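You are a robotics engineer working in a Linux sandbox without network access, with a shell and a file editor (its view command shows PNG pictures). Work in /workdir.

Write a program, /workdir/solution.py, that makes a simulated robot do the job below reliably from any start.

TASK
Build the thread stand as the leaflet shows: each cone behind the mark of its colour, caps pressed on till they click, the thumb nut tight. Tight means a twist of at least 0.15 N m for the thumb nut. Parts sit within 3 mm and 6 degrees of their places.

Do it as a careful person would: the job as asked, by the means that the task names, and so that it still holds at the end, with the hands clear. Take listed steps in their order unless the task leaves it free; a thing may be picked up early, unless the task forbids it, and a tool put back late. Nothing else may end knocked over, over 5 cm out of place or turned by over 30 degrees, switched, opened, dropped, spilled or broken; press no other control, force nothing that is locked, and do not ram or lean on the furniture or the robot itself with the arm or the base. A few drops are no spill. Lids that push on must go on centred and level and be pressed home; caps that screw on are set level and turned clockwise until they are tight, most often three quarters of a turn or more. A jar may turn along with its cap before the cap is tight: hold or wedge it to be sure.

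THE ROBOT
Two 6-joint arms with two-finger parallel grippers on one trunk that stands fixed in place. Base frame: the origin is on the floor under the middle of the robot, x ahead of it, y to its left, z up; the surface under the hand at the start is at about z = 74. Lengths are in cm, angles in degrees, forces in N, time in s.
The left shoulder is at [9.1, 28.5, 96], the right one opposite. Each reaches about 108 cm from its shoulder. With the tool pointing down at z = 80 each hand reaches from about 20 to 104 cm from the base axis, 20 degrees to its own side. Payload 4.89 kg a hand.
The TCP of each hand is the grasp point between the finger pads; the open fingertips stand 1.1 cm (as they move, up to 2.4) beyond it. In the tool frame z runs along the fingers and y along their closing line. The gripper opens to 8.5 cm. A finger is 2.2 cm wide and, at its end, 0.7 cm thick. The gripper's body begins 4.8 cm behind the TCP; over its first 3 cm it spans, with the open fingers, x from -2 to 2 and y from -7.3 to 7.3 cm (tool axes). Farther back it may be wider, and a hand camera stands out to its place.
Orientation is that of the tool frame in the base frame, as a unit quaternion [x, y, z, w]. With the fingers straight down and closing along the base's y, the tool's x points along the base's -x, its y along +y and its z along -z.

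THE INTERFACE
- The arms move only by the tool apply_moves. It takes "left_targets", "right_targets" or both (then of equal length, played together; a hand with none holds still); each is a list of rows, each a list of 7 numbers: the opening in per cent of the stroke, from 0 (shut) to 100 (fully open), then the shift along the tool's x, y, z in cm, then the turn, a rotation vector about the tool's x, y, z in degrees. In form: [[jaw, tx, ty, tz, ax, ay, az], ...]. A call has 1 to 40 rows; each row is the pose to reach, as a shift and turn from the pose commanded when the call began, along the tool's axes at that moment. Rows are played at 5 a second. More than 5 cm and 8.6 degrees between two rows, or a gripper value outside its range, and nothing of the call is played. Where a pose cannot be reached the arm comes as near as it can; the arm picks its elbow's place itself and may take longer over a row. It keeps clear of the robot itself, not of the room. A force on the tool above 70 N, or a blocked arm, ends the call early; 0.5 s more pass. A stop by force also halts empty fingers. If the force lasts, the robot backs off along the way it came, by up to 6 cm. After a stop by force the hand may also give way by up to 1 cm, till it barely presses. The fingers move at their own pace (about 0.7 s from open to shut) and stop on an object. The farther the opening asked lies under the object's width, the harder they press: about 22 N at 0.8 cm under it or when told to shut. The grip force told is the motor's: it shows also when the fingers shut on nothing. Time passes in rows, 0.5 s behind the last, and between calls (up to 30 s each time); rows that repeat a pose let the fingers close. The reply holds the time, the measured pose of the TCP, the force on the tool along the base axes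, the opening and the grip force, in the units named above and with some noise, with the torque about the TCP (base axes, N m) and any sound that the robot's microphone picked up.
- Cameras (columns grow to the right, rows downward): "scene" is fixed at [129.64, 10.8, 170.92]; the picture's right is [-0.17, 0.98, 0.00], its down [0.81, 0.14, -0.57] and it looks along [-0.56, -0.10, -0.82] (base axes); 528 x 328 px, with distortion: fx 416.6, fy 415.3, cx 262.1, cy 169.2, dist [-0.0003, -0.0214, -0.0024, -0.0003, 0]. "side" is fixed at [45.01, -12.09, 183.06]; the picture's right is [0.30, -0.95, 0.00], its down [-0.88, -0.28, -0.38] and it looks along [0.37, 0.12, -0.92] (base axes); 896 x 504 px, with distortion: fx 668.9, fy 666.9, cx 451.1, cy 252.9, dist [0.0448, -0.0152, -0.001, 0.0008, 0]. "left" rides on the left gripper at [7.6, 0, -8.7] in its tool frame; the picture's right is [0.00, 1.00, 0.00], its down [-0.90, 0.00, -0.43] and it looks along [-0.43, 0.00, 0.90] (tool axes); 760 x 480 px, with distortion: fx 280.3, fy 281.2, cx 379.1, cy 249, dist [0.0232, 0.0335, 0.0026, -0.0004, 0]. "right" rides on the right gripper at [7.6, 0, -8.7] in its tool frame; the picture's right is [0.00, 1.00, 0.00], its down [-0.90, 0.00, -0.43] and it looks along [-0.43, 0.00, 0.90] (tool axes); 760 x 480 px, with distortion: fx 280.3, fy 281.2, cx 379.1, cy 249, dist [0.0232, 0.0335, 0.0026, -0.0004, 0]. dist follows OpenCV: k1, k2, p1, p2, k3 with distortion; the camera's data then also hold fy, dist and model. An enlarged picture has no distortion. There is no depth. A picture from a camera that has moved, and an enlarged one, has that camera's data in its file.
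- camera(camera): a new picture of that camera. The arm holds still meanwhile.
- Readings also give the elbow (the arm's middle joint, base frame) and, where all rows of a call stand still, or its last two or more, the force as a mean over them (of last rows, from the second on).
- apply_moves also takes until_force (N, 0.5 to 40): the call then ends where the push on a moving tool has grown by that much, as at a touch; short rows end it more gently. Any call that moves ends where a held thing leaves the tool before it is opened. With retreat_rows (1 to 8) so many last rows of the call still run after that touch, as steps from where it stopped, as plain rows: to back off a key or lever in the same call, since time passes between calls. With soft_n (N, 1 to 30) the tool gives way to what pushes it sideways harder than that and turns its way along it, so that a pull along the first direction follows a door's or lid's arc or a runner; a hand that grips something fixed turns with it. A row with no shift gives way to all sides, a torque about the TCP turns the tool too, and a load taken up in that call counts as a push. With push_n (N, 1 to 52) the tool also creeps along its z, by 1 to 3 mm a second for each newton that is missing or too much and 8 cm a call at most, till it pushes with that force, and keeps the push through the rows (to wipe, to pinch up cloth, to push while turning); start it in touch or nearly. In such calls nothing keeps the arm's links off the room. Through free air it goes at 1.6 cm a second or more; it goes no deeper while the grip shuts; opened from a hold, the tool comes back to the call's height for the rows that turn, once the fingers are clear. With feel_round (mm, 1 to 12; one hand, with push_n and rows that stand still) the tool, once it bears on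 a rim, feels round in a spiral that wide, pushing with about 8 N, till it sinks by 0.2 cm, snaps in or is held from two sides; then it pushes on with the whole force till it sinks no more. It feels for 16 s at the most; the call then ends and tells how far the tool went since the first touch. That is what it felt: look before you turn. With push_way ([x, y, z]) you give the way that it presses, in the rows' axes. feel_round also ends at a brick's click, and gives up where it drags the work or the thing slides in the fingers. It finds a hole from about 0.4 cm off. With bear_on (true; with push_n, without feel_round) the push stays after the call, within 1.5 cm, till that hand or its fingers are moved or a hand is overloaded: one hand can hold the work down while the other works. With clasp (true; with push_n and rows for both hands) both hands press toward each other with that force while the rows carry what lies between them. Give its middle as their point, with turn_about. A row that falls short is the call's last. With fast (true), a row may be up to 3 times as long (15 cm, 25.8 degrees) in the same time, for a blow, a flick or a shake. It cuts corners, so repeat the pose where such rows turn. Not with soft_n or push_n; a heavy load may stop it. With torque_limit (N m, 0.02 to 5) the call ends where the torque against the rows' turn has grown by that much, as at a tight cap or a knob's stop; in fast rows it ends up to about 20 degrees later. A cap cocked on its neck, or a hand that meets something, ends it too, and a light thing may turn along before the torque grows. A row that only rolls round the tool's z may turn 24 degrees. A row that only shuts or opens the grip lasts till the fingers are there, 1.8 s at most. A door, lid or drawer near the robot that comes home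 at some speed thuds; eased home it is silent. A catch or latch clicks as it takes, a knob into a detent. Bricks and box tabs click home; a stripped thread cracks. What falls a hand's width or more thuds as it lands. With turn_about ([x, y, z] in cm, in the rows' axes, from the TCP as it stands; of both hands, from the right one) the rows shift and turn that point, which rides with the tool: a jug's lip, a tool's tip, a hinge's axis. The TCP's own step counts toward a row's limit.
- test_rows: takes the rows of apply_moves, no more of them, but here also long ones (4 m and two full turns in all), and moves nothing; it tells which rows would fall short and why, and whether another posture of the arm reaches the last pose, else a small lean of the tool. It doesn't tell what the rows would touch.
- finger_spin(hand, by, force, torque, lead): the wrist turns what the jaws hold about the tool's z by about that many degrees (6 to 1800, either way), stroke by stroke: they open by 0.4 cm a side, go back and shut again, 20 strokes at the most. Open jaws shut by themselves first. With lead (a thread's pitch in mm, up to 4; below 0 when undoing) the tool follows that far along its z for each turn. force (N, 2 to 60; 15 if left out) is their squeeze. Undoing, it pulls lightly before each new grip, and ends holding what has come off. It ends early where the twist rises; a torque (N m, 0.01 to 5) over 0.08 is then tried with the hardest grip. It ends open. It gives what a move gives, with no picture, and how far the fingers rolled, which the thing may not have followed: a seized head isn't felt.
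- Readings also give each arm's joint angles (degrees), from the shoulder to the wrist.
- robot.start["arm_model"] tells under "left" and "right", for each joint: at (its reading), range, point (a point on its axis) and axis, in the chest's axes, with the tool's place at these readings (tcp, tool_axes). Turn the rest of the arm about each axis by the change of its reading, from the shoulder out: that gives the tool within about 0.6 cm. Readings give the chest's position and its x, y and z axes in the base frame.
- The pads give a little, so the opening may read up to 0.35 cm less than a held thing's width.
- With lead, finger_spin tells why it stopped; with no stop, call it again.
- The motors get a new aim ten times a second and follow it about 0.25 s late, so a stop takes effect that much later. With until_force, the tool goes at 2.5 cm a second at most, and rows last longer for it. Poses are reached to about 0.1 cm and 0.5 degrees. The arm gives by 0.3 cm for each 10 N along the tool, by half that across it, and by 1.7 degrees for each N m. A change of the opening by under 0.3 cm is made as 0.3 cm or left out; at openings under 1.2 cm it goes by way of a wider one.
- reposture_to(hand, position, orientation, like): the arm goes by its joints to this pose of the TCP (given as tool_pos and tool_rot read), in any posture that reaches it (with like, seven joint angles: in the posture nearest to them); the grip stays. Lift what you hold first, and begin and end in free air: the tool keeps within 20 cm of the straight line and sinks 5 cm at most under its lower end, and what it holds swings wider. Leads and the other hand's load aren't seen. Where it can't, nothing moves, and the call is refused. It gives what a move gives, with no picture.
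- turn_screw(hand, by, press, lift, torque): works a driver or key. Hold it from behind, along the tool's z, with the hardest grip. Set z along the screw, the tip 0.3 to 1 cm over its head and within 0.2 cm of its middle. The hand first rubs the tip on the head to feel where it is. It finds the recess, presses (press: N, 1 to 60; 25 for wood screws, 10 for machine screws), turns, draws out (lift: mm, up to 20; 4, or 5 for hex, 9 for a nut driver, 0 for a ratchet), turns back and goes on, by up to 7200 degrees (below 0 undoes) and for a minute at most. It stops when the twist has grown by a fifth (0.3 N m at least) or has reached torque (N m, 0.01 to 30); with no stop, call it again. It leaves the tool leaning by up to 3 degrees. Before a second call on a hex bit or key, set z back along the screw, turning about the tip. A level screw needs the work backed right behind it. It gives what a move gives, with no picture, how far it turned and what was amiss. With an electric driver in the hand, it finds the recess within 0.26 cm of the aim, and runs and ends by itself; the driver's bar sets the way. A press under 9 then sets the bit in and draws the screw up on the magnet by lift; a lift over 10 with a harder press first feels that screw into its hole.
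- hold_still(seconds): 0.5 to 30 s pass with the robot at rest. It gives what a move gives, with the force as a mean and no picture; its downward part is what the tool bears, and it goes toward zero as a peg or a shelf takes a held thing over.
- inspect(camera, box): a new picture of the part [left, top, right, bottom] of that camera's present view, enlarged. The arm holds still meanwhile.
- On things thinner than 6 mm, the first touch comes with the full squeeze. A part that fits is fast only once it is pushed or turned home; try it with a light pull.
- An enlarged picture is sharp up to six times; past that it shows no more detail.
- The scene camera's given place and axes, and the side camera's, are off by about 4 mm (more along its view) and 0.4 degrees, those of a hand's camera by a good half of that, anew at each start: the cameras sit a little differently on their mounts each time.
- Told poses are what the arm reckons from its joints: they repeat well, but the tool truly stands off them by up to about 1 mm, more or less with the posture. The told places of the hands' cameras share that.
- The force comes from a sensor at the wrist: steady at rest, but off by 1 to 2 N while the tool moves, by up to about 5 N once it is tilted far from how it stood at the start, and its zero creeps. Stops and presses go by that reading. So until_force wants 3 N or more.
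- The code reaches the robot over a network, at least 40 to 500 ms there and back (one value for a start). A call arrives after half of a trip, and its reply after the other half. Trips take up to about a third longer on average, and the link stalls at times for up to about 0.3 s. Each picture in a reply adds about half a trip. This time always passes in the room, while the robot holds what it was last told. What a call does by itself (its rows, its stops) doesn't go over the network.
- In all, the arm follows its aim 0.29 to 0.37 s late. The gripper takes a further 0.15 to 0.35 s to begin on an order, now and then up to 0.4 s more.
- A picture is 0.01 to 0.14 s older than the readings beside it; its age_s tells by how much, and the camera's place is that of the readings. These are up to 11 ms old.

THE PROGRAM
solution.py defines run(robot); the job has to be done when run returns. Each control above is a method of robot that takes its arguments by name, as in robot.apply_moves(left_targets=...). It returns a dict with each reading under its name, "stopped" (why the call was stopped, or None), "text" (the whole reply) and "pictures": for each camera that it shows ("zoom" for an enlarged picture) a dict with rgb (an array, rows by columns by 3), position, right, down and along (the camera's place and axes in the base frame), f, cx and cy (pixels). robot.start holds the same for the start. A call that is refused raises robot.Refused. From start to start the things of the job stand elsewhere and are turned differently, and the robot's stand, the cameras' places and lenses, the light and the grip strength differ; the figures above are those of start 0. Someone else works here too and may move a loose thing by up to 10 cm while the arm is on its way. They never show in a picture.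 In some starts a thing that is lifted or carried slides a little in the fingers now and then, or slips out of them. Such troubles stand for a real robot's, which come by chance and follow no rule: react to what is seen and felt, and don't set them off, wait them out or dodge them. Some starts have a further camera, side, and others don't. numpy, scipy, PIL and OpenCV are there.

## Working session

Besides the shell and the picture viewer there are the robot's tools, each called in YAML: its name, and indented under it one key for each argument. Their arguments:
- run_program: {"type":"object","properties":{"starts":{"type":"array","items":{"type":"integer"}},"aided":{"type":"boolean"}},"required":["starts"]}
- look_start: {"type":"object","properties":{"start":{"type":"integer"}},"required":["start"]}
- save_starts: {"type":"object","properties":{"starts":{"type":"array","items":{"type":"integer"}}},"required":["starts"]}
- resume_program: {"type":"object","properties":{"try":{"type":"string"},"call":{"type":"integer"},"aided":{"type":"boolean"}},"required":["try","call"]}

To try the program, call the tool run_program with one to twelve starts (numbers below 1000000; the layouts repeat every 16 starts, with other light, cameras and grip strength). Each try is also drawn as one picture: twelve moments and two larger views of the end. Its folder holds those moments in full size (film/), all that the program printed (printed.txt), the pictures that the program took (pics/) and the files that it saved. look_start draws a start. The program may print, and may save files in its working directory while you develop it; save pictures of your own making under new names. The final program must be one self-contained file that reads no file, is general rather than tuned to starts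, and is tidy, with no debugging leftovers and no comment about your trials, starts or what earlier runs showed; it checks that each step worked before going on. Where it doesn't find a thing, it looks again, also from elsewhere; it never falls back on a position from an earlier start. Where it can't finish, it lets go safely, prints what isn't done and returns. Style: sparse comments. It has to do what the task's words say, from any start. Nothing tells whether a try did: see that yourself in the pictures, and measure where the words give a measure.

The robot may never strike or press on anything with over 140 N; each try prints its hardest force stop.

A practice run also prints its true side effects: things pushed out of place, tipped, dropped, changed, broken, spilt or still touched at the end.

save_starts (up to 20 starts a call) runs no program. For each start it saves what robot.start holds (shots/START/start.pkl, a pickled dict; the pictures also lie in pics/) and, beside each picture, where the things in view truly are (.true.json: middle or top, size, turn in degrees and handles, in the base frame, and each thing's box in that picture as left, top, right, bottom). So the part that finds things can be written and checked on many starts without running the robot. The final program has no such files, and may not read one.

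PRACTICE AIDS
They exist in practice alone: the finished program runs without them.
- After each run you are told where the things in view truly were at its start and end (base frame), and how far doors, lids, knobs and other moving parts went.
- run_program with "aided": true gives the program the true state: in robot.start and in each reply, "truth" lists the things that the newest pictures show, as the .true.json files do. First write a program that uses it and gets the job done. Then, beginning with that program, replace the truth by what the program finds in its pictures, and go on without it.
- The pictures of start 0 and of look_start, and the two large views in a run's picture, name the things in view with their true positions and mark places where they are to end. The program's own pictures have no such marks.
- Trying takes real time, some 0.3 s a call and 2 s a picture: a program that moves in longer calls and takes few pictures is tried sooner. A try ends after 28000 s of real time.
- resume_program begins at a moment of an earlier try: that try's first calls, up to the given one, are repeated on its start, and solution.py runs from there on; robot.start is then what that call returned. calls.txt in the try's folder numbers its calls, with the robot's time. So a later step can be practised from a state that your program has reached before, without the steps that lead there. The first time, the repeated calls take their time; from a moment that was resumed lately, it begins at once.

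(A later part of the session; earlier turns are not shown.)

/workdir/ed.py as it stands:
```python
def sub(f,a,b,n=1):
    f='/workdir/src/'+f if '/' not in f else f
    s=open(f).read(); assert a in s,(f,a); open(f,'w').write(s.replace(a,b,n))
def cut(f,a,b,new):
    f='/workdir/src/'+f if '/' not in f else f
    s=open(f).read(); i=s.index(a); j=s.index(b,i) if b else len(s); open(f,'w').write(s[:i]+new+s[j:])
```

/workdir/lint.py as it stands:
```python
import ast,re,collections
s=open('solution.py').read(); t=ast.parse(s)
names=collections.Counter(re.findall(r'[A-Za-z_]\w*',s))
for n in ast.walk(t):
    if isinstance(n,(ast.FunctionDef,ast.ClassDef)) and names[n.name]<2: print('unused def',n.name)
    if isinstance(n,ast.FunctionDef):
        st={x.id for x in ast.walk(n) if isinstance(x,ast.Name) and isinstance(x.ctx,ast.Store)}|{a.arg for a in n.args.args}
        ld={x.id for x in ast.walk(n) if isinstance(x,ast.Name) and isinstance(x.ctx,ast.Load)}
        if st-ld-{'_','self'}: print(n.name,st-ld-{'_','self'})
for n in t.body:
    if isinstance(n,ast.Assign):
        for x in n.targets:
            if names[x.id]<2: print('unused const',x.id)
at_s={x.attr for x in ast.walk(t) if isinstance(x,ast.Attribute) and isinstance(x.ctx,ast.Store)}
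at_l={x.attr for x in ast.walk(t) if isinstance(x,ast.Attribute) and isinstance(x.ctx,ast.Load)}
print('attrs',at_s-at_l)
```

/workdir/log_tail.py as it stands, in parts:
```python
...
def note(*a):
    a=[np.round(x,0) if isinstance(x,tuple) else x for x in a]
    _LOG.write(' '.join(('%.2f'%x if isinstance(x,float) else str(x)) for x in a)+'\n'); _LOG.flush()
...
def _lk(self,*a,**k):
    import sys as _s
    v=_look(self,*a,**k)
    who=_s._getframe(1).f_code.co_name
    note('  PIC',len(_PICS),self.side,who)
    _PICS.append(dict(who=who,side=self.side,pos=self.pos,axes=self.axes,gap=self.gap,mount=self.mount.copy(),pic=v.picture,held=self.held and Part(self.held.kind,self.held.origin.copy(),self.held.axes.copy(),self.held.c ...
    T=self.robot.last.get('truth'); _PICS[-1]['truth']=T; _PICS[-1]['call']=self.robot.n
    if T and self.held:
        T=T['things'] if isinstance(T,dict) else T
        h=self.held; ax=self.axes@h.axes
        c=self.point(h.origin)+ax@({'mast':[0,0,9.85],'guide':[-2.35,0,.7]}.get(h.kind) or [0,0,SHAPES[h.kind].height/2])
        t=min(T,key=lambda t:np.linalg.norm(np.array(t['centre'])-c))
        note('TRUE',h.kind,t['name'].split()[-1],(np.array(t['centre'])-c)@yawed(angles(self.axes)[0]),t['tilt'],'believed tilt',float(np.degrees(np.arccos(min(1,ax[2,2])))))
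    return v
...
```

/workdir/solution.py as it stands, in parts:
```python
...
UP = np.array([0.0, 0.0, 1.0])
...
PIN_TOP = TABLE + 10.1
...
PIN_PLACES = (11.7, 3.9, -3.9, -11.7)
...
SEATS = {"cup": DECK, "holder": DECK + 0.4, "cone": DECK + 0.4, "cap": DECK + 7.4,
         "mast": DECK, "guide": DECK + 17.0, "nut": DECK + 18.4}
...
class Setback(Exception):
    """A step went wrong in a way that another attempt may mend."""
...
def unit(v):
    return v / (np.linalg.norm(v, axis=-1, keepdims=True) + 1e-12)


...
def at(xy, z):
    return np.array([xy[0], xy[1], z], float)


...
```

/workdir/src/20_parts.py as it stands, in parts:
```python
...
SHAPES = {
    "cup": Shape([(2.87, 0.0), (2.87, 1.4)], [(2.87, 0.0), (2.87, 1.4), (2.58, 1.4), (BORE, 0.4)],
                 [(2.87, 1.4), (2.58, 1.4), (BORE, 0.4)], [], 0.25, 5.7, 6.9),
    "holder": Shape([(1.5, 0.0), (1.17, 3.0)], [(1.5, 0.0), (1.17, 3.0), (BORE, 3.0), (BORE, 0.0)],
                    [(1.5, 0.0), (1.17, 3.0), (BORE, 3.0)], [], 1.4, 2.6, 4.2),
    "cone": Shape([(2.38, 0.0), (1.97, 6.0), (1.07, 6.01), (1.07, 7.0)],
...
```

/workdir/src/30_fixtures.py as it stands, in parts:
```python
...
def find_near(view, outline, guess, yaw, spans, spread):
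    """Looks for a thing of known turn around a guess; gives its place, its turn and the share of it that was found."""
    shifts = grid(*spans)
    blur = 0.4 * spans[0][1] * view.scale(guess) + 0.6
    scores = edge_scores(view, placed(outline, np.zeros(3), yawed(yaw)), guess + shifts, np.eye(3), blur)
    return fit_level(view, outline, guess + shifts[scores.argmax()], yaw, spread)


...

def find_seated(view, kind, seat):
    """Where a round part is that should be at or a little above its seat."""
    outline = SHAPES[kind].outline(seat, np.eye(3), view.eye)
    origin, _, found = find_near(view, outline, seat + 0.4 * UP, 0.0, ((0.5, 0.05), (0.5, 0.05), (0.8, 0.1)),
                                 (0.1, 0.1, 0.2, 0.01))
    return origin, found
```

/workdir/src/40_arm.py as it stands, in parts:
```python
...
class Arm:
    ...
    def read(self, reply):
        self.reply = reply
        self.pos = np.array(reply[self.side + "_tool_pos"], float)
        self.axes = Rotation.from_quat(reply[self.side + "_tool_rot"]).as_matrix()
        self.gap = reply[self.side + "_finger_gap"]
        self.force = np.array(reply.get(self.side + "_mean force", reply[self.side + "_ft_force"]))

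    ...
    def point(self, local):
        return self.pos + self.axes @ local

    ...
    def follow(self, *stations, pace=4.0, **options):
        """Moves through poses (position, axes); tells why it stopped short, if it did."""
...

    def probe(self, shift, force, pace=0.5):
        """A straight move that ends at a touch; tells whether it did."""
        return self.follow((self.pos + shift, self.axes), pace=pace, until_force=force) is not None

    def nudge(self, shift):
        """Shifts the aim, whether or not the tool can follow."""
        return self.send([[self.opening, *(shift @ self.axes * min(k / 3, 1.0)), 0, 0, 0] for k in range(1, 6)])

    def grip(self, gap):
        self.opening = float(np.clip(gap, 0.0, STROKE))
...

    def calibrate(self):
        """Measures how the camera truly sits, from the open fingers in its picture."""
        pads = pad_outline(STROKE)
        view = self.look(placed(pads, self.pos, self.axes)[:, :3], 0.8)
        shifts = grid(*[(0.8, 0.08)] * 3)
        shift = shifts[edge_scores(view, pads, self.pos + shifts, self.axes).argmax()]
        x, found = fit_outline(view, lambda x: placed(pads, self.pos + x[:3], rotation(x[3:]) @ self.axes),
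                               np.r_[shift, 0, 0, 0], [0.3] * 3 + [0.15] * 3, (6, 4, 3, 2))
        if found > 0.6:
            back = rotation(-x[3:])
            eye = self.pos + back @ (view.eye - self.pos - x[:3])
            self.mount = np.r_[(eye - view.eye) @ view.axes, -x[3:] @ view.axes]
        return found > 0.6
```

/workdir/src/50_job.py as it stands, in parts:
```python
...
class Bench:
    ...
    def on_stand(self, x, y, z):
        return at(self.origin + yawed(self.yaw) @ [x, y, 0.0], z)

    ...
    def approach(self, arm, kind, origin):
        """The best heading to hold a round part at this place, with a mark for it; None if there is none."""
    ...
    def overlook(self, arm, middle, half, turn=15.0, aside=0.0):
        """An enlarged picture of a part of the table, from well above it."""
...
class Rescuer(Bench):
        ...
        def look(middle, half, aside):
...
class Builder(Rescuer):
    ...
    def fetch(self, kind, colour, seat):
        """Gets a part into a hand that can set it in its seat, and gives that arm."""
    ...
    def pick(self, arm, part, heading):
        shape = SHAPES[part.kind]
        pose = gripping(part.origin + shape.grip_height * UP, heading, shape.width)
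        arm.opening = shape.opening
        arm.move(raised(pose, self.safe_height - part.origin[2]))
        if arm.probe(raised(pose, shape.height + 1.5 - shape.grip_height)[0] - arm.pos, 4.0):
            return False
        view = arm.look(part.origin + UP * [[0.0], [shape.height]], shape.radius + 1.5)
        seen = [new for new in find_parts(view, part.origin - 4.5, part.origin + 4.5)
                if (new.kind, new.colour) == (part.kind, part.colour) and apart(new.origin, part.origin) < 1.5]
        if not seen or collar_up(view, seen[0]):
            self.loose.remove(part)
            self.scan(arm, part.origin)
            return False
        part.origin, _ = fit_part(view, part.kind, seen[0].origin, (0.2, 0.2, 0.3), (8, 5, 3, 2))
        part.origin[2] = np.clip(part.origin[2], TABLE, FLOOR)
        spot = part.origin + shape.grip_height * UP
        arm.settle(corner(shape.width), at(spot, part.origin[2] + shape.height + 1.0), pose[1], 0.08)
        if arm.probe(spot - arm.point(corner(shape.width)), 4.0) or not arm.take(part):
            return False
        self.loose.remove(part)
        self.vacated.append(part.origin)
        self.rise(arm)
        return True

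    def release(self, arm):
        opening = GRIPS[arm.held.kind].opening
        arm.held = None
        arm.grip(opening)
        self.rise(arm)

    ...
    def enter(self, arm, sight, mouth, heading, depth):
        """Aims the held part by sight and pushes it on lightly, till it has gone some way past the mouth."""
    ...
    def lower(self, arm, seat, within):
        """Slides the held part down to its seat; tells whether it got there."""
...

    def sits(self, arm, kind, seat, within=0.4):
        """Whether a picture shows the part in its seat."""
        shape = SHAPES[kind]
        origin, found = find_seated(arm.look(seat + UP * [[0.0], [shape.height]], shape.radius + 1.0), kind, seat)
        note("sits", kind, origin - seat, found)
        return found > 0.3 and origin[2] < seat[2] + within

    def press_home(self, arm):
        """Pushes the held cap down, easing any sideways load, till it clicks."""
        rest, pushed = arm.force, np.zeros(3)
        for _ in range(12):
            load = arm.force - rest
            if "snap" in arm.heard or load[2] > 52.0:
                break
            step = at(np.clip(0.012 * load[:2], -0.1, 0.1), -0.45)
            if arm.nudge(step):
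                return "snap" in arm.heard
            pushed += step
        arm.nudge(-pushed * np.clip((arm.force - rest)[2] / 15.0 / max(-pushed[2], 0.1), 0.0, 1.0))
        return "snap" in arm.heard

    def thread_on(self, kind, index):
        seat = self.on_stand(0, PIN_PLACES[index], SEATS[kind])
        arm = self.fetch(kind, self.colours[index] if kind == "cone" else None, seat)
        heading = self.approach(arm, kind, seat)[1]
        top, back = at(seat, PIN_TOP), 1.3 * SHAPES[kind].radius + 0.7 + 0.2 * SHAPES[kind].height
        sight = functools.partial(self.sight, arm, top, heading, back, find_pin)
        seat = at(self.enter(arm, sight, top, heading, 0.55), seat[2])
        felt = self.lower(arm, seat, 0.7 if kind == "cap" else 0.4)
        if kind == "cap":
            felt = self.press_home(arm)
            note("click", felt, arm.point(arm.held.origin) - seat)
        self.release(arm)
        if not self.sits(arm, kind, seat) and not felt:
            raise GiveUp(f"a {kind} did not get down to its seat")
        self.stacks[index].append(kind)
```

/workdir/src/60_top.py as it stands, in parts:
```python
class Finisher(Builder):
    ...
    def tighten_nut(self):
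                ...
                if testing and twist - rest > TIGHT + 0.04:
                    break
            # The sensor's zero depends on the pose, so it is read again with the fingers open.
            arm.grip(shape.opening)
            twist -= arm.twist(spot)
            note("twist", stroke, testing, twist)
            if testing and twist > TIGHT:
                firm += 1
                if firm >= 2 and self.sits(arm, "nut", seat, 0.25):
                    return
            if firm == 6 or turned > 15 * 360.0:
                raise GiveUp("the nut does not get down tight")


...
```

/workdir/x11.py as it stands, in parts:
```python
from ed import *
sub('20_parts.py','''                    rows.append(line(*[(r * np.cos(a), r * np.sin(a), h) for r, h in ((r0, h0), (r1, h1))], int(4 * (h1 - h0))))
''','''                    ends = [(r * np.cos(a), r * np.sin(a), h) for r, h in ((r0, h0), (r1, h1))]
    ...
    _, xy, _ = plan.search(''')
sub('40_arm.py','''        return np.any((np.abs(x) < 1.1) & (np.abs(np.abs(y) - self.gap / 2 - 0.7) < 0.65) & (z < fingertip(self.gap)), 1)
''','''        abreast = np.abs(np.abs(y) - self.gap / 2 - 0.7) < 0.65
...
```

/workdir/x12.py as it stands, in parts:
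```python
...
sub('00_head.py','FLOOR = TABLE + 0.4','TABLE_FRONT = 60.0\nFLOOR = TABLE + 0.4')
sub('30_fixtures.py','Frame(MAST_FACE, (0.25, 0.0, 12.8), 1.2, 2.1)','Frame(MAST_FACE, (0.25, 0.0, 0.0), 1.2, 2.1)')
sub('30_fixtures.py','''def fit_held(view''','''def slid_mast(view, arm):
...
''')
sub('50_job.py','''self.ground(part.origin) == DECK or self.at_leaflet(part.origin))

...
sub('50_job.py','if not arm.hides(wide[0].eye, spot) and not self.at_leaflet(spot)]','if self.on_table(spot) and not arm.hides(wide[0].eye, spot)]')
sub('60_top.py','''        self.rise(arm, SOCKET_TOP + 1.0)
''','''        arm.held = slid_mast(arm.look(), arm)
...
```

View /workdir/o.png

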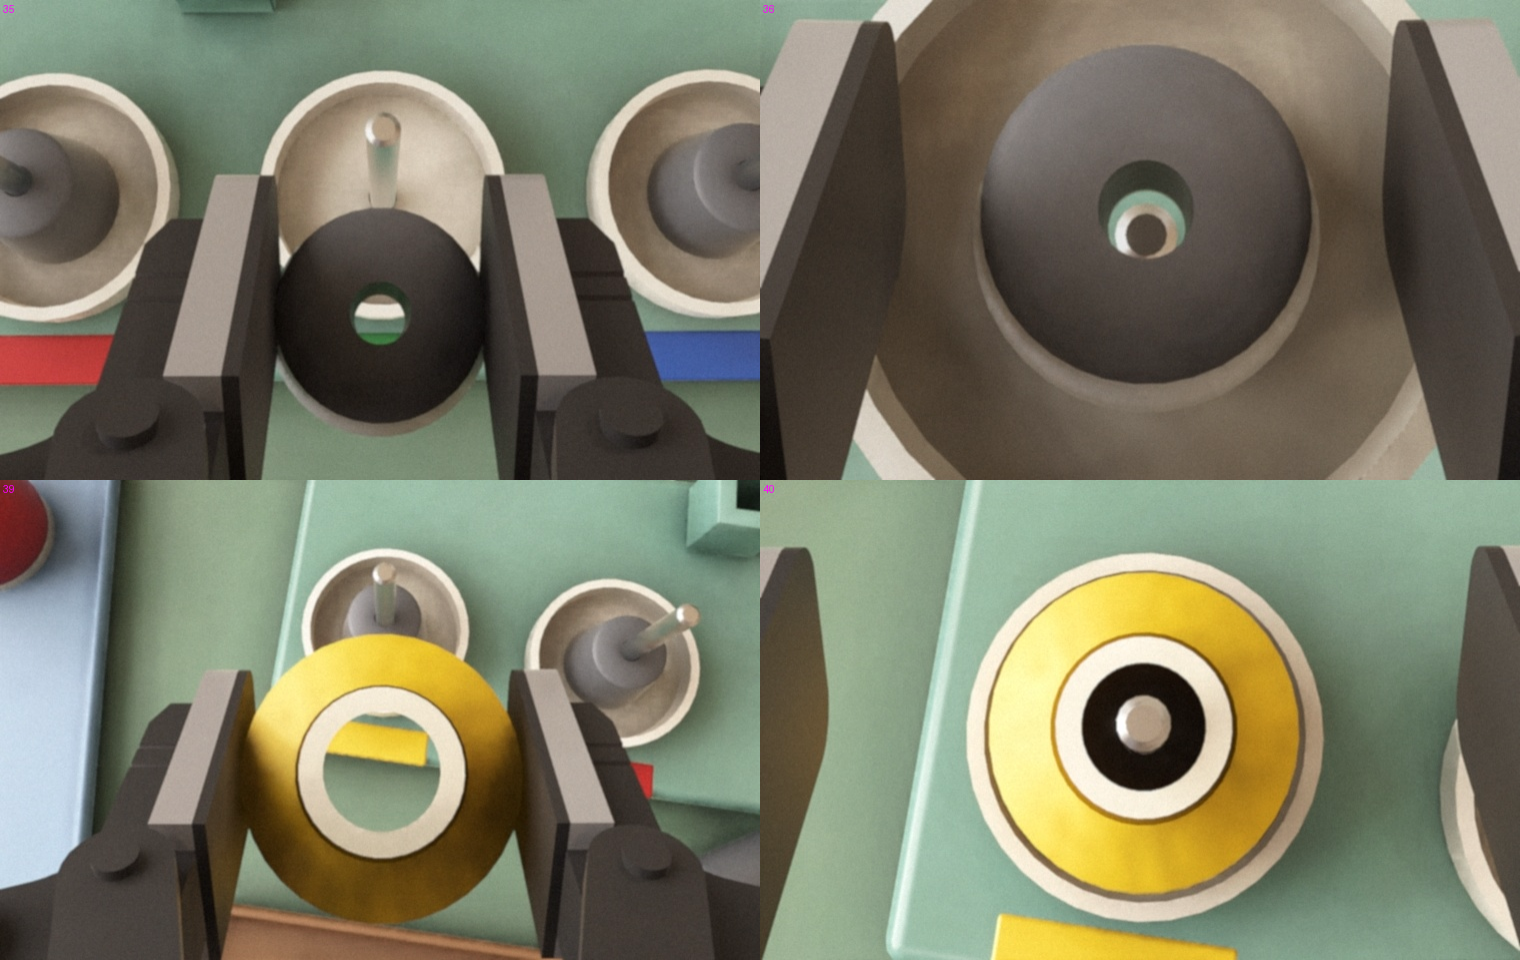

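```bash
cd /workdir && python3 - <<'EOF'
import glob,re,collections,numpy as np
D=collections.defaultdict(list)
for f in glob.glob('runs/0[23]*/log.txt'):
    if int(f[5:8])<22: continue
    for l in open(f):
        m=re.match(r'sits (\w+) \[(.*)\] ([\d.]+)',l)
        if m: D[m[1]].append([*map(float,m[2].split()),float(m[3])])
for k,v in D.items():
    v=np.array(v); print(k,len(v),'found',np.sort(v[:,3])[:6],'z',np.sort(v[:,2])[[0,1,2,-3,-2,-1]],'xy',np.sort(np.hypot(v[:,0],v[:,1]))[-3:].round(2))
# sinking at release
S=collections.defaultdict(list)
for f in glob.glob('runs/03[03]*/log.txt'):
    L=open(f).read().split('\n'); last=None;kind=None
    for l in L:
        if l.startswith('====='): kind=l.split()[2]
        m=re.match(r'  \. \S+ \w (\S+) \[(.*?)\]',l)
        if m:
            z=float(m[2].split()[2])
            if m[1].startswith('grip<release'): S[kind].append(z-last)
            last=z
for k,v in S.items(): print(k,len(v),np.sort(v)[[0,1,2,len(v)//10,len(v)//2,-1]].round(2))
EOF
```

```text
cup 134 found [0.65 0.7  0.7  0.71 0.72 0.72] z [-0.22 -0.21 -0.18  0.03  0.03  0.04] xy [0.11 0.14 0.15]
holder 132 found [0.16 0.36 0.39 0.4  0.44 0.45] z [-0.38 -0.36 -0.3   0.18  0.86  0.98] xy [0.09 0.1  0.19]
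cone 127 found [0.26 0.53 0.54 0.55 0.58 0.61] z [-0.45 -0.22 -0.21  0.38  0.46  0.53] xy [0.13 0.18 0.37]
cap 124 found [0.56 0.56 0.57 0.57 0.57 0.57] z [-0.06 -0.05  0.    0.19  0.19  0.21] xy [0.1  0.1  0.13]
nut 29 found [0.39 0.42 0.44 0.48 0.49 0.49] z [-0.42 -0.09 -0.01  0.11  0.11  0.11] xy [0.25 0.26 0.29]
cup 96 [-0.2  -0.01 -0.01  0.    0.    0.04]
holder 96 [-0.31 -0.22 -0.14  0.    0.    0.01]
cone 100 [-0.33 -0.32 -0.3  -0.01  0.    0.02]
cap 92 [-0.11 -0.11 -0.1  -0.05  0.    0.2 ]
thread 22 [-0.01 -0.01 -0.01 -0.01  0.    0.01]
thumb 21 [-0.01  0.    0.    0.    0.    0.09]Traceback (most recent call last):
  File "<stdin>", line 21, in <module>
IndexError: index 2 is out of bounds for axis 0 with size 2
```

```bash
cd /workdir && cat > x13.py <<'EOF'
from ed import *
sub('20_parts.py','[], 1.4, 2.6, 4.2),','[], 1.5, 2.6, 3.5),')
cut('40_arm.py','    def probe(self','    def nudge','''    def probe(self, shift, force, pace=0.5):
        """A straight move that ends at a touch; tells whether it did. It leaves the arm no aim to spring on to."""
        goal = self.pos + shift
        touched = self.follow((goal, self.axes), pace=pace, until_force=force) is not None
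        if not touched and 0.17 < (goal - self.pos) @ unit(shift) < 0.6:
            self.nudge(self.pos - goal)
        return touched

''')
cut('30_fixtures.py','def find_seated',None,'''def sits(view, kind, seat, within):
    """Whether the picture shows a round part in its seat, or no more than so much above it."""
    outline = SHAPES[kind].outline(seat, np.eye(3), view.eye)
    origin, _, found = find_near(view, outline, seat + 0.4 * UP, 0.0, ((0.5, 0.05), (0.5, 0.05), (0.8, 0.1)),
                                 (0.1, 0.1, 0.2, 0.01))
    note("sits", kind, origin - seat, found)
    return found > 0.3 and origin[2] < seat[2] + within


''')
cut('50_job.py','    def sits(self','    def press_home','')
cut('50_job.py','    def thread_on',None,'''    def thread_on(self, kind, index):
        shape, seat = SHAPES[kind], self.on_stand(0, PIN_PLACES[index], SEATS[kind])
        colour = self.colours[index] if kind == "cone" else None
        arm = self.fetch(kind, colour, seat)
        heading = self.approach(arm, kind, seat)[1]
        top, back = at(seat, PIN_TOP), 1.3 * shape.radius + 0.7 + 0.2 * shape.height
        sight = functools.partial(self.sight, arm, top, heading, back, find_pin)
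        seat = at(self.enter(arm, sight, top, heading, 0.55), seat[2])
        felt = self.lower(arm, seat, 0.7 if kind == "cap" else 0.4)
        if kind == "cap":
            felt = self.press_home(arm)
            note("click", felt, arm.point(arm.held.origin) - seat)
        self.release(arm)
        # Seen from above, the height is less sure than it is by touch.
        within = 1.3 if felt else 0.3 if kind == "cap" else 0.55
        if not (sits(arm.look_at(kind, seat), kind, seat, within)
                or sits(self.overlook(arm, seat, (5.0, 5.0)), kind, seat, within)):
            self.fallen.append((kind, colour, seat))
            raise Setback(f"the {kind} is not in its seat")
        self.stacks[index].append(kind)


''')
sub('60_top.py','self.sits(arm, "nut", seat, 0.25)','sits(arm.look_at("nut", seat), "nut", seat, 0.25)')
sub('40_arm.py','''    def calibrate(self):''','''    def look_at(self, kind, origin, margin=1.0):
        return self.look(origin + UP * [[0.0], [SHAPES[kind].height]], SHAPES[kind].radius + margin)

    def calibrate(self):''')
sub('50_job.py','view = arm.look(part.origin + UP * [[0.0], [shape.height]], shape.radius + 1.5)','view = arm.look_at(part.kind, part.origin, 1.5)')
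EOF
python3 x13.py; sed -i "s/who=_s._getframe(1).f_code.co_name/who=_s._getframe(1).f_code.co_name; who=_s._getframe(2).f_code.co_name if who=='look_at' else who/" log_tail.py; ./clean.sh; awk 'length>120' solution.py; python3 lint.py; grep -n -B3 -A3 '^# -----' solution.py | grep -v '^--' | awk 'length<14' | head -40; sed -n '/def overlook/,/return arm.look/p' solution.py
```

```text
 1661 10478 84945 solution.py
unused def run
attrs set()
70-
71-
73-
246-
247-
249-
446-
447-
449-
604-
605-
607-
876-
877-
879-
    def overlook(self, arm, middle, half, turn=15.0, aside=0.0):
        """An enlarged picture of a part of the table, from well above it."""
        self.call(arm)
        arm.opening = STROKE
        eye = at(middle, max(TABLE + 20.0 + 1.1 * half[0], self.safe_height + 13.0))
        for back in np.arange(aside, 40.0, 2.0):
            axes = attitude(arm.posture(eye, attitude(0, 0))[0] + turn * arm.outward, 15.0 + back)
            pos = eye - back * at(unit((eye - arm.root)[:2]), 0) - axes @ arm.lens["position"]
            if arm.reaches(pos, axes):
                break
        arm.move((pos, axes))
        return arm.look([at(middle, FLOOR) + [x * half[0], y * half[1], 0] for x in (-1, 1) for y in (-1, 1)], 2.0)
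```

```bash
cd /workdir && ./clean.sh && python3 lint.py; wc -l solution.py; cat clean.sh
```

```text
 1661 10478 84945 solution.py
unused def run
attrs set()
1661 solution.py
#!/bin/bash
# final build: no dev lines
cd /workdir; cat src/[0-9]*.py | grep -v -E '^\s*(note|checkpoint)\(' > solution.py
python3 - <<'P'
s=open('/workdir/solution.py').read().rstrip()+'\n'
open('/workdir/solution.py','w').write(s)
P
python3 -m py_compile solution.py; python3 -m pyflakes solution.py 2>/dev/null; awk 'length>125{print FILENAME": "FNR": "length}' solution.py; wc solution.py
```

```bash
cd /workdir && sed -n 1,420p solution.py
```

```text
"""Builds the overlocker thread stand: cups, holders, cones, caps, mast, thread guide, thumb nut.

The hands work leaning forward with their cameras on top: that reaches the stand, and the
camera then looks down the axis of the part in the fingers. Lengths in cm, angles in degrees.
"""
import contextlib
import functools
import itertools

import cv2
import numpy as np
from scipy.spatial.transform import Rotation

UP = np.array([0.0, 0.0, 1.0])
TABLE = 74.0
TABLE_FRONT = 60.0
FLOOR = TABLE + 0.4
DECK = TABLE + 1.5
PIN_TOP = TABLE + 10.1
SOCKET_TOP = TABLE + 4.5
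CLEAR = PIN_TOP + 2.5
PIN_PLACES = (11.7, 3.9, -3.9, -11.7)
SOCKET_BEHIND = 6.0
LANE = -6.6
STUD_TOP = DECK + 19.7
SEATS = {"cup": DECK, "holder": DECK + 0.4, "cone": DECK + 0.4, "cap": DECK + 7.4,
         "mast": DECK, "guide": DECK + 17.0, "nut": DECK + 18.4}
BORE = 0.33
MARGINS = (0.1, -0.1)
TIGHT = 0.2
STROKE = 8.5
LEAN = 40.0
TINTS = {"cup": ((-0.04, 0.055), (-0.32, 0.1), (-0.15, 9)), "holder": ((-0.05, 0.045), (-0.27, 0.18), (-0.9, 0.3)),
         "cap": ((-0.07, 0.04), (-0.27, 0.2), (-9, -0.25)), "nut": ((0.09, 9), (-9, -0.22), (-9, 9)),
         "yellow": ((0.13, 9), (-9, -0.45), (-9, 9)), "red": ((-9, -0.2), (-9, -0.3), (-9, 9)),
         "green": ((0.26, 9), (-0.35, 0.3), (-9, 9)), "blue": ((-9, 0.0), (0.42, 9), (-9, 9))}
HUES = {"red": 355.0, "yellow": 48.0, "green": 132.0, "blue": 222.0}


class Setback(Exception):
    """A step went wrong in a way that another attempt may mend."""


class GiveUp(Exception):
    """The job cannot go on."""


def unit(v):
    return v / (np.linalg.norm(v, axis=-1, keepdims=True) + 1e-12)


def rotation(degrees):
    return Rotation.from_rotvec(degrees, degrees=True).as_matrix()


def yawed(degrees):
    return rotation([0.0, 0.0, degrees])


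def wrap(degrees):
    return (degrees + 180.0) % 360.0 - 180.0


def at(xy, z):
    return np.array([xy[0], xy[1], z], float)


def apart(a, b):
    return float(np.hypot(a[0] - b[0], a[1] - b[1]))


# ---------------------------------------------------------------- pictures

class View:
    """A picture with its camera; mount is the camera's measured offset from its told place."""

    def __init__(self, picture, mount=(0.0,) * 6):
        told = np.column_stack([picture["right"], picture["down"], picture["along"]])
        self.axes = told @ rotation(mount[3:])
        self.eye = np.array(picture["position"]) + told @ mount[:3]
        self.focal = np.array([picture["f"], picture.get("fy", picture["f"])])
        self.centre = np.array([picture["cx"], picture["cy"]])
        self.dist = picture.get("dist", np.zeros(5))
        self.rgb = cv2.GaussianBlur(np.float32(picture["rgb"]), (0, 0), 0.8)
        self.log = np.log(self.rgb + 20.0)
        self.gradients = {}

    def pixels(self, points):
        local = (np.asarray(points) - self.eye) @ self.axes
        x, y = np.moveaxis(local[..., :2] / np.maximum(local[..., 2:], 0.1), -1, 0)
        k1, k2, p1, p2 = self.dist[:4]
        r2 = np.minimum(x * x + y * y, 4.0)
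        gain = 1 + k1 * r2 + k2 * r2 * r2
        u = x * gain + 2 * p1 * x * y + p2 * (r2 + 2 * x * x)
        v = y * gain + 2 * p2 * x * y + p1 * (r2 + 2 * y * y)
        return np.stack([u, v], -1) * self.focal + self.centre

    def scale(self, point):
        """Pixels per cm at a point."""
        return self.focal[0] / max((point - self.eye) @ self.axes[:, 2], 1.0)

    def shows(self, points):
        uv = self.pixels(points)
        return np.all((uv > 2) & (uv < np.array(self.rgb.shape[1::-1]) - 3), -1)

    def covered(self, bodies):
        """The pixels that some convex bodies cover, each given by its corners."""
        image = np.zeros(self.rgb.shape[:2], np.uint8)
        for corners in bodies:
            cv2.fillConvexPoly(image, cv2.convexHull(np.int32(np.rint(self.pixels(corners)))), 1)
        return image > 0

    def sample(self, image, uv):
        return cv2.remap(image, np.float32(uv), None, cv2.INTER_LINEAR, borderMode=cv2.BORDER_REPLICATE)

    def slopes(self, blur):
        if blur not in self.gradients:
            smooth = cv2.GaussianBlur(self.log, (0, 0), blur)
            self.gradients[blur] = [cv2.Sobel(smooth, cv2.CV_32F, *order) / 8 for order in ((1, 0), (0, 1))]
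        return self.gradients[blur]

    def colour(self, points):
        return np.median(self.sample(self.rgb, self.pixels(points)[None])[0], 0)


def ring(radius, height=0.0, count=48, sign=0):
    """Outline rows: point, direction, and the sign of the step in brightness towards its left (0: any)."""
    a = np.arange(count) * 2 * np.pi / count
    zero = np.zeros(count)
    return np.column_stack([radius * np.cos(a), radius * np.sin(a), zero + height,
                            -np.sin(a), np.cos(a), zero, zero + sign])


def line(start, end, count=12, sign=0):
    start, end = np.array(start, float), np.array(end, float)
    points = start + np.outer((np.arange(count) + 0.5) / count, end - start)
    return np.column_stack([points, np.tile(unit(end - start), (count, 1)), np.full(count, sign)])


def square(half, height=0.0, count=10, sign=0):
    corners = [(half, -half, height), (half, half, height), (-half, half, height), (-half, -half, height)]
    return np.vstack([line(corners[k - 1], corners[k], count, sign) for k in range(4)])


def placed(outline, origin, axes=np.eye(3)):
    return np.column_stack([outline[:, :3] @ axes.T + origin, outline[:, 3:6] @ axes.T, outline[:, 6]])


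def edge_profiles(view, outline, reach):
    """Strength of the picture's edges across each outline point, from -reach to reach pixels."""
    uv = view.pixels(outline[:, :3])
    along = unit(view.pixels(outline[:, :3] + 0.01 * outline[:, 3:6]) - uv)
    normal = np.column_stack([along[:, 1], -along[:, 0]])
    steps = np.arange(-reach - 1, reach + 2)
    across = uv[:, None] + steps[None, :, None] * normal[:, None]
    values = sum(view.sample(view.log, across + k * along[:, None]) for k in (-1.5, 0, 1.5)) / 3
    change = (values[:, 2:] - values[:, :-2]) / 2
    sign = outline[:, 6:7]
    strength = np.where(sign == 0, np.sqrt(np.mean(change ** 2, 2)), np.maximum(sign * change.mean(2), 0))
    return strength * view.shows(outline[:, :3])[:, None], normal


def fit_outline(view, outline_of, start, spread, reaches=(8, 5, 3, 3)):
    """Fits the parameters of an outline to the picture's edges; also gives the share of it that was found."""
    start, spread = np.array(start, float), np.array(spread, float)
    x = start.copy()
    for reach in reaches:
        outline = outline_of(x)
        strength, normal = edge_profiles(view, outline, reach + 1)
        steps = np.arange(-reach, reach + 1)
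        peak = 1 + np.argmax(strength[:, 1:-1] * np.exp(-0.5 * (steps / reach) ** 2), 1)
        before, top, after = (strength[np.arange(len(peak)), peak + k] for k in (-1, 0, 1))
        offset = steps[peak - 1] + np.clip((after - before) / (2 * (2 * top - before - after) + 1e-9), -0.5, 0.5)
        trust = top ** 2 / (top ** 2 + 0.02 ** 2) * (top >= np.maximum(before, after))
        uv = view.pixels(outline[:, :3])
        slopes = np.column_stack([np.sum((view.pixels(outline_of(x + 0.01 * d)[:, :3]) - uv) * normal, 1) * 100
                                  for d in np.diag(spread)])
        step = np.zeros(len(x))
        for width in np.geomspace(reach, 0.3 + 0.15 * reach, 6):
            weight = trust / (1 + ((offset - slopes @ step) / width) ** 2) ** 2 / 4
            step = np.linalg.solve(slopes.T @ (weight[:, None] * slopes) + np.eye(len(x)),
                                   slopes.T @ (weight * offset) - (x - start) / spread)
        x += step * spread
    matched = np.sum((np.abs(offset - slopes @ step) < 1.5) & (trust > 0.2))
    return x, float(matched / max(np.sum(view.shows(outline[:, :3])), 0.5 * len(outline)))


def edge_scores(view, outline, origins, axes, blur=1.2):
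    """For each of many poses, how well it lays the outline on the picture's edges."""
    turned = np.swapaxes(axes, -1, -2)
    points = origins[:, None] + outline[:, :3] @ turned
    uv = view.pixels(points)
    along = unit(view.pixels(points + 0.01 * outline[:, 3:6] @ turned) - uv)
    right, down = (view.sample(slope, uv) for slope in view.slopes(blur))
    change = right * along[..., 1:] - down * along[..., :1]
    sign = outline[:, 6]
    strength = np.where(sign == 0, np.sqrt(np.mean(change ** 2, 2)), np.maximum(sign * change.mean(2), 0))
    return np.sum(strength / (strength + 0.05 / blur), 1)


def grid(*spans):
    """All combinations of values, each kind given as (half range, step)."""
    ticks = [np.arange(-round(half / step), round(half / step) + 1) * step for half, step in spans]
    return np.stack(np.meshgrid(*ticks, indexing="ij"), -1).reshape(-1, len(spans))


class Plan:
    """A picture's edges as seen from above, on level planes between two corners."""

    def __init__(self, view, low, high, pitch):
        self.view, self.pitch, self.fields = view, pitch, {}
        self.cells = np.stack(np.meshgrid(*[np.arange(low[k], high[k], pitch) for k in (0, 1)], indexing="ij"), -1)

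    def field(self, height):
        """Cosine and sine of twice the edges' direction, weighted by their strength."""
        if height not in self.fields:
            points = np.dstack([self.cells, np.full(self.cells.shape[:2], height)])
            flat = self.view.sample(self.view.log, self.view.pixels(points))
            flat = cv2.GaussianBlur(flat, (0, 0), 0.5)
            gx, gy = (cv2.Sobel(flat, cv2.CV_32F, *order) / 8 for order in ((0, 1), (1, 0)))
            xx, yy, xy = (gx * gx).mean(2), (gy * gy).mean(2), (gx * gy).mean(2)
            strength = np.sqrt(xx + yy) + 1e-6
            weight = np.float32(self.view.shows(points) / (strength * (strength + 0.02)))
            self.fields[height] = [cv2.GaussianBlur(part * weight, (0, 0), 0.6) for part in (yy - xx, -2 * xy)]
        return self.fields[height]

    def votes(self, outline, height):
        """For each cell, how well the outline about it lies on the edges, from -1 to 1."""
        index = np.rint(outline[:, :2] / self.pitch).astype(int)
        half = np.abs(index).max(0)
        angle = 2 * np.arctan2(outline[:, 4], outline[:, 3])
        total = 0.0
        for field, wave in zip(self.field(height), (np.cos, np.sin)):
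            kernel = np.zeros(2 * half + 1, np.float32)
            np.add.at(kernel, tuple((index + half).T), wave(angle) / len(angle))
            total = total + cv2.filter2D(field, -1, kernel, borderType=cv2.BORDER_CONSTANT)
        return total

    def search(self, outline, height, yaws):
        """The best vote for a flat outline, with its place and turn."""
        results = []
        for yaw in yaws:
            votes = self.votes(placed(outline, np.zeros(3), yawed(yaw)), height)
            results.append((votes.max(), self.cells.reshape(-1, 2)[votes.argmax()], yaw))
        return max(results, key=lambda result: result[0])


# ---------------------------------------------------------------- round parts

class Shape:
    """A turned part: its outer profile and further visible rings, as (radius, height), and how it is gripped."""

    def __init__(self, profile, rings, marks, underside, grip_height, width, opening, swivel=12.0):
        self.profile = np.array(profile)
        self.rings, self.marks, self.underside = rings, marks, [(radius, 0.0) for radius in underside]
        self.radius, self.height = self.profile.max(0)
        self.columns = profile[:1] + [((r0 + r1) / 2 + 0.1, h1) for (r0, _), (r1, h1) in zip(profile, profile[1:])]
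        self.middle = UP * self.height / 2
        self.tipping = np.degrees(np.arctan2(self.profile[0, 0], self.height / 2))
        self.tilts = (0, 20, 40, 135, 160, 180) + ((65, 80, 95, 113) if self.tipping < 70.0 else ())
        self.pivot = UP * min(grip_height + 0.7, self.height)
        self.grip_height, self.width, self.opening, self.swivel = grip_height, width, opening, swivel

    def radius_at(self, height):
        return np.interp(height, self.profile[:, 1], self.profile[:, 0], left=0.0, right=0.0)

    def depth(self, axes):
        """How far the turned part reaches below its middle."""
        return np.max(self.profile[:, 0] * np.hypot(*axes[:2, 2]) - (self.profile[:, 1] - self.height / 2) * axes[2, 2])

    def outline(self, origin, axes, eye):
        """The edges that can be seen from an eye, in the part's own frame."""
        eye = (eye - origin) @ axes
        rings = self.rings + (self.underside if eye[2] < 0 else [])
        rows = [ring(radius, height, int(26 + 16 * radius)) for radius, height in rings]
        for (r0, h0), (r1, h1) in zip(self.profile, self.profile[1:]):
            cosine = (r0 + (r1 - r0) * (eye[2] - h0) / (h1 - h0)) / (np.hypot(*eye[:2]) + 1e-9)
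            if h1 - h0 > 1.0 and abs(cosine) < 0.9:
                for a in np.arctan2(eye[1], eye[0]) + np.arccos(cosine) * np.array([1, -1]):
                    ends = [(r * np.cos(a), r * np.sin(a), h) for r, h in ((r0, h0), (r1, h1))]
                    rows.append(line(*ends, int(4 * (h1 - h0))))
        rows = np.vstack(rows)
        rays = rows[:, None, :3] + np.geomspace(0.15, 8.0, 16)[:, None] * unit(eye - rows[:, :3])[:, None]
        off_axis = np.hypot(rays[..., 0], rays[..., 1])
        hidden = np.any((off_axis > BORE) & (off_axis < self.radius_at(rays[..., 2]) - 0.005), 1)
        inside = (rows[:, 2] > 0) & (np.hypot(rows[:, 0], rows[:, 1]) < self.radius_at(rows[:, 2]) - 1.0)
        return rows[~hidden | inside]


SHAPES = {
    "cup": Shape([(2.87, 0.0), (2.87, 1.4)], [(2.87, 0.0), (2.87, 1.4), (2.58, 1.4), (BORE, 0.4)],
                 [(2.87, 1.4), (2.58, 1.4), (BORE, 0.4)], [], 0.25, 5.7, 6.9),
    "holder": Shape([(1.5, 0.0), (1.17, 3.0)], [(1.5, 0.0), (1.17, 3.0), (BORE, 3.0), (BORE, 0.0)],
                    [(1.5, 0.0), (1.17, 3.0), (BORE, 3.0)], [], 1.5, 2.6, 3.5),
    "cone": Shape([(2.38, 0.0), (1.97, 6.0), (1.07, 6.01), (1.07, 7.0)],
                  [(2.38, 0.0), (1.97, 6.0), (1.07, 7.0), (0.73, 7.0)],
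                  [(1.97, 6.0), (1.07, 7.0), (0.73, 7.0)], [1.75], 3.6, 4.2, 5.8),
    "cap": Shape([(1.6, 0.0), (1.6, 0.25), (0.9, 0.5), (0.9, 1.85), (0.8, 2.0)], [(1.6, 0.25), (0.82, 2.0)],
                 [(1.6, 0.25), (0.82, 2.0)], [1.6, BORE], 0.65, 1.8, 3.4),
    "nut": Shape([(0.8, 0.0), (0.8, 0.49), (1.39, 0.5), (1.39, 1.6)],
                 [(0.8, 0.0), (1.39, 0.5), (1.39, 1.6), (BORE, 1.6)],
                 [(1.39, 1.6), (BORE, 1.6)], [BORE], 0.35, 2.8, 4.2, swivel=0.0),
}


class Part:
    def __init__(self, kind, origin, axes=np.eye(3), colour=None):
        self.kind, self.origin, self.axes, self.colour = kind, origin, axes, colour

    def middle(self):
        return self.origin + self.axes @ SHAPES[self.kind].middle

    def bottom(self):
        return self.middle()[2] - SHAPES[self.kind].depth(self.axes)

    def columns(self):
        """Upright columns (x, y, radius, top) that cover the part."""
        shape, axis = SHAPES[self.kind], self.axes[:, 2]
        rings = [(radius, *(self.origin + height * axis)) for radius, height in shape.columns]
        return [(x, y, radius, z + radius * np.hypot(*axis[:2])) for radius, x, y, z in rings]


def silhouette(view, part):
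    rings = [placed(ring(*row), part.origin, part.axes)[:, :3] for row in SHAPES[part.kind].profile]
    return view.covered(np.vstack(pair) for pair in zip(rings, rings[1:]))


def collar_up(view, part):
    """Whether a nut stands upside down."""
    collar = placed(ring(0.8, 1.6), part.origin)
    return part.kind == "nut" and np.median(edge_profiles(view, collar, 7)[0].max(1)) > 0.04


def hue_and_saturation(rgb):
    hue, saturation, _ = cv2.cvtColor(np.float32(rgb).reshape(1, 1, 3) / 255, cv2.COLOR_RGB2HSV)[0, 0]
    return hue, saturation


def colour_name(rgb):
    hue, saturation = hue_and_saturation(rgb)
    name = min(HUES, key=lambda name: abs(wrap(hue - HUES[name])))
    return name if saturation > 0.25 else None


def fit_part(view, kind, origin, spread=(0.3, 0.3, 0.1), reaches=(5, 3, 2)):
    outline = SHAPES[kind].outline(origin, np.eye(3), view.eye)
    return fit_outline(view, lambda x: placed(outline, x), origin, spread, reaches)


def looks_like(view, kind, origin):
    """Whether the colours at this place suit the kind of part."""
    def shade(radius, height):
        return view.colour(origin + ring(radius, height, 16)[:, :3])

    shape = SHAPES[kind]
    ground = shade(shape.radius + 0.6, 0.0).mean()
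    if kind == "cone":
        return colour_name(shade(1.5, 6.0)) is not None and shade(0.9, 7.0).min() > shade(1.5, 6.0).min()
    height = 0.4 if kind == "cup" else shape.height
    face, middle = shade({"cup": 1.2, "cap": 0.55}.get(kind, 0.8), height), shade(0.1, height)
    hole = middle.mean() < 0.88 * face.mean()
    hue, saturation = hue_and_saturation(face)
    if kind == "nut":
        return hole and saturation > 0.2 and 20 < hue < 75
    if kind == "cup":
        return hole and saturation < 0.3 and face.mean() > 0.8 * ground
    if kind == "holder":
        return hole and saturation < 0.25 and shade(1.35, 1.2).mean() < ground
    return not hole and shade(1.3, 0.35).mean() < 0.75 * ground


def find_parts(view, low, high):
    """The round parts that stand upright between two corners on the table."""
    plan = Plan(view, low, high, 0.1)
    candidates = []
    for kind, shape in SHAPES.items():
        votes = np.mean([plan.votes(ring(radius, count=180), FLOOR - 0.1 + height)
                         for radius, height in shape.marks], 0)
        peaks = (votes == cv2.dilate(votes, np.ones((15, 15)))) & (votes > 0.42)
        for xy, vote in zip(plan.cells[peaks], votes[peaks]):
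            origin, found = fit_part(view, kind, at(xy, FLOOR - 0.1))
            if vote + found > 1.0 and looks_like(view, kind, origin):
                candidates.append((vote + found + 0.1 * shape.height, kind, origin))
    parts, covered = [], np.zeros(view.rgb.shape[:2], np.float32)
    for _, kind, origin in sorted(candidates, key=lambda c: -c[0]):
        if view.sample(covered, view.pixels([[origin + SHAPES[kind].middle]])).item() < 0.5:
            colour = colour_name(view.colour(origin + ring(1.5, 6.0)[:, :3])) if kind == "cone" else None
            parts.append(Part(kind, origin, colour=colour))
            covered[silhouette(view, parts[-1])] = 1.0
    return parts


def tinted(view, name):
    """Which pixels have about the colour of a part, by their greenness, blueness and brightness."""
    red, green, blue = np.moveaxis(view.log, 2, 0)
    bright = view.log.mean(2)
    measures = np.dstack([green - (red + blue) / 2, blue - red, bright - np.median(bright)])
    low, high = np.transpose(TINTS[name])
    return np.all((low < measures) & (measures < high), 2)


def tinted_spots(view, mask, radius, low, high):
    """The places between two corners where the mask is densest over a part's width."""
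    cells = Plan(view, low, high, 0.2).cells
    points = np.dstack([cells, np.full(cells.shape[:2], FLOOR + radius / 2)])
    flat = view.sample(np.float32(mask), view.pixels(points)) * view.shows(points)
    share = cv2.GaussianBlur(flat, (0, 0), 2.5 * radius)
    peaks = (share == cv2.dilate(share, np.ones((11, 11)))) & (share > 0.3)
    return points[peaks][np.argsort(-share[peaks])]


def fit_tumbled(view, mask, part):
    """Fits a round part that may lie any way; gives the weight of its edges, a mark out of 1, and the part."""
    shape, scale = SHAPES[part.kind], view.scale(part.middle())
    ways = np.linalg.svd(unit(part.middle() - view.eye)[None])[2]

    def pose(x):
        axes = part.axes @ rotation([x[3], x[4], 0.0])
        return part.middle() + x[:3] @ ways - axes @ shape.middle, axes
```

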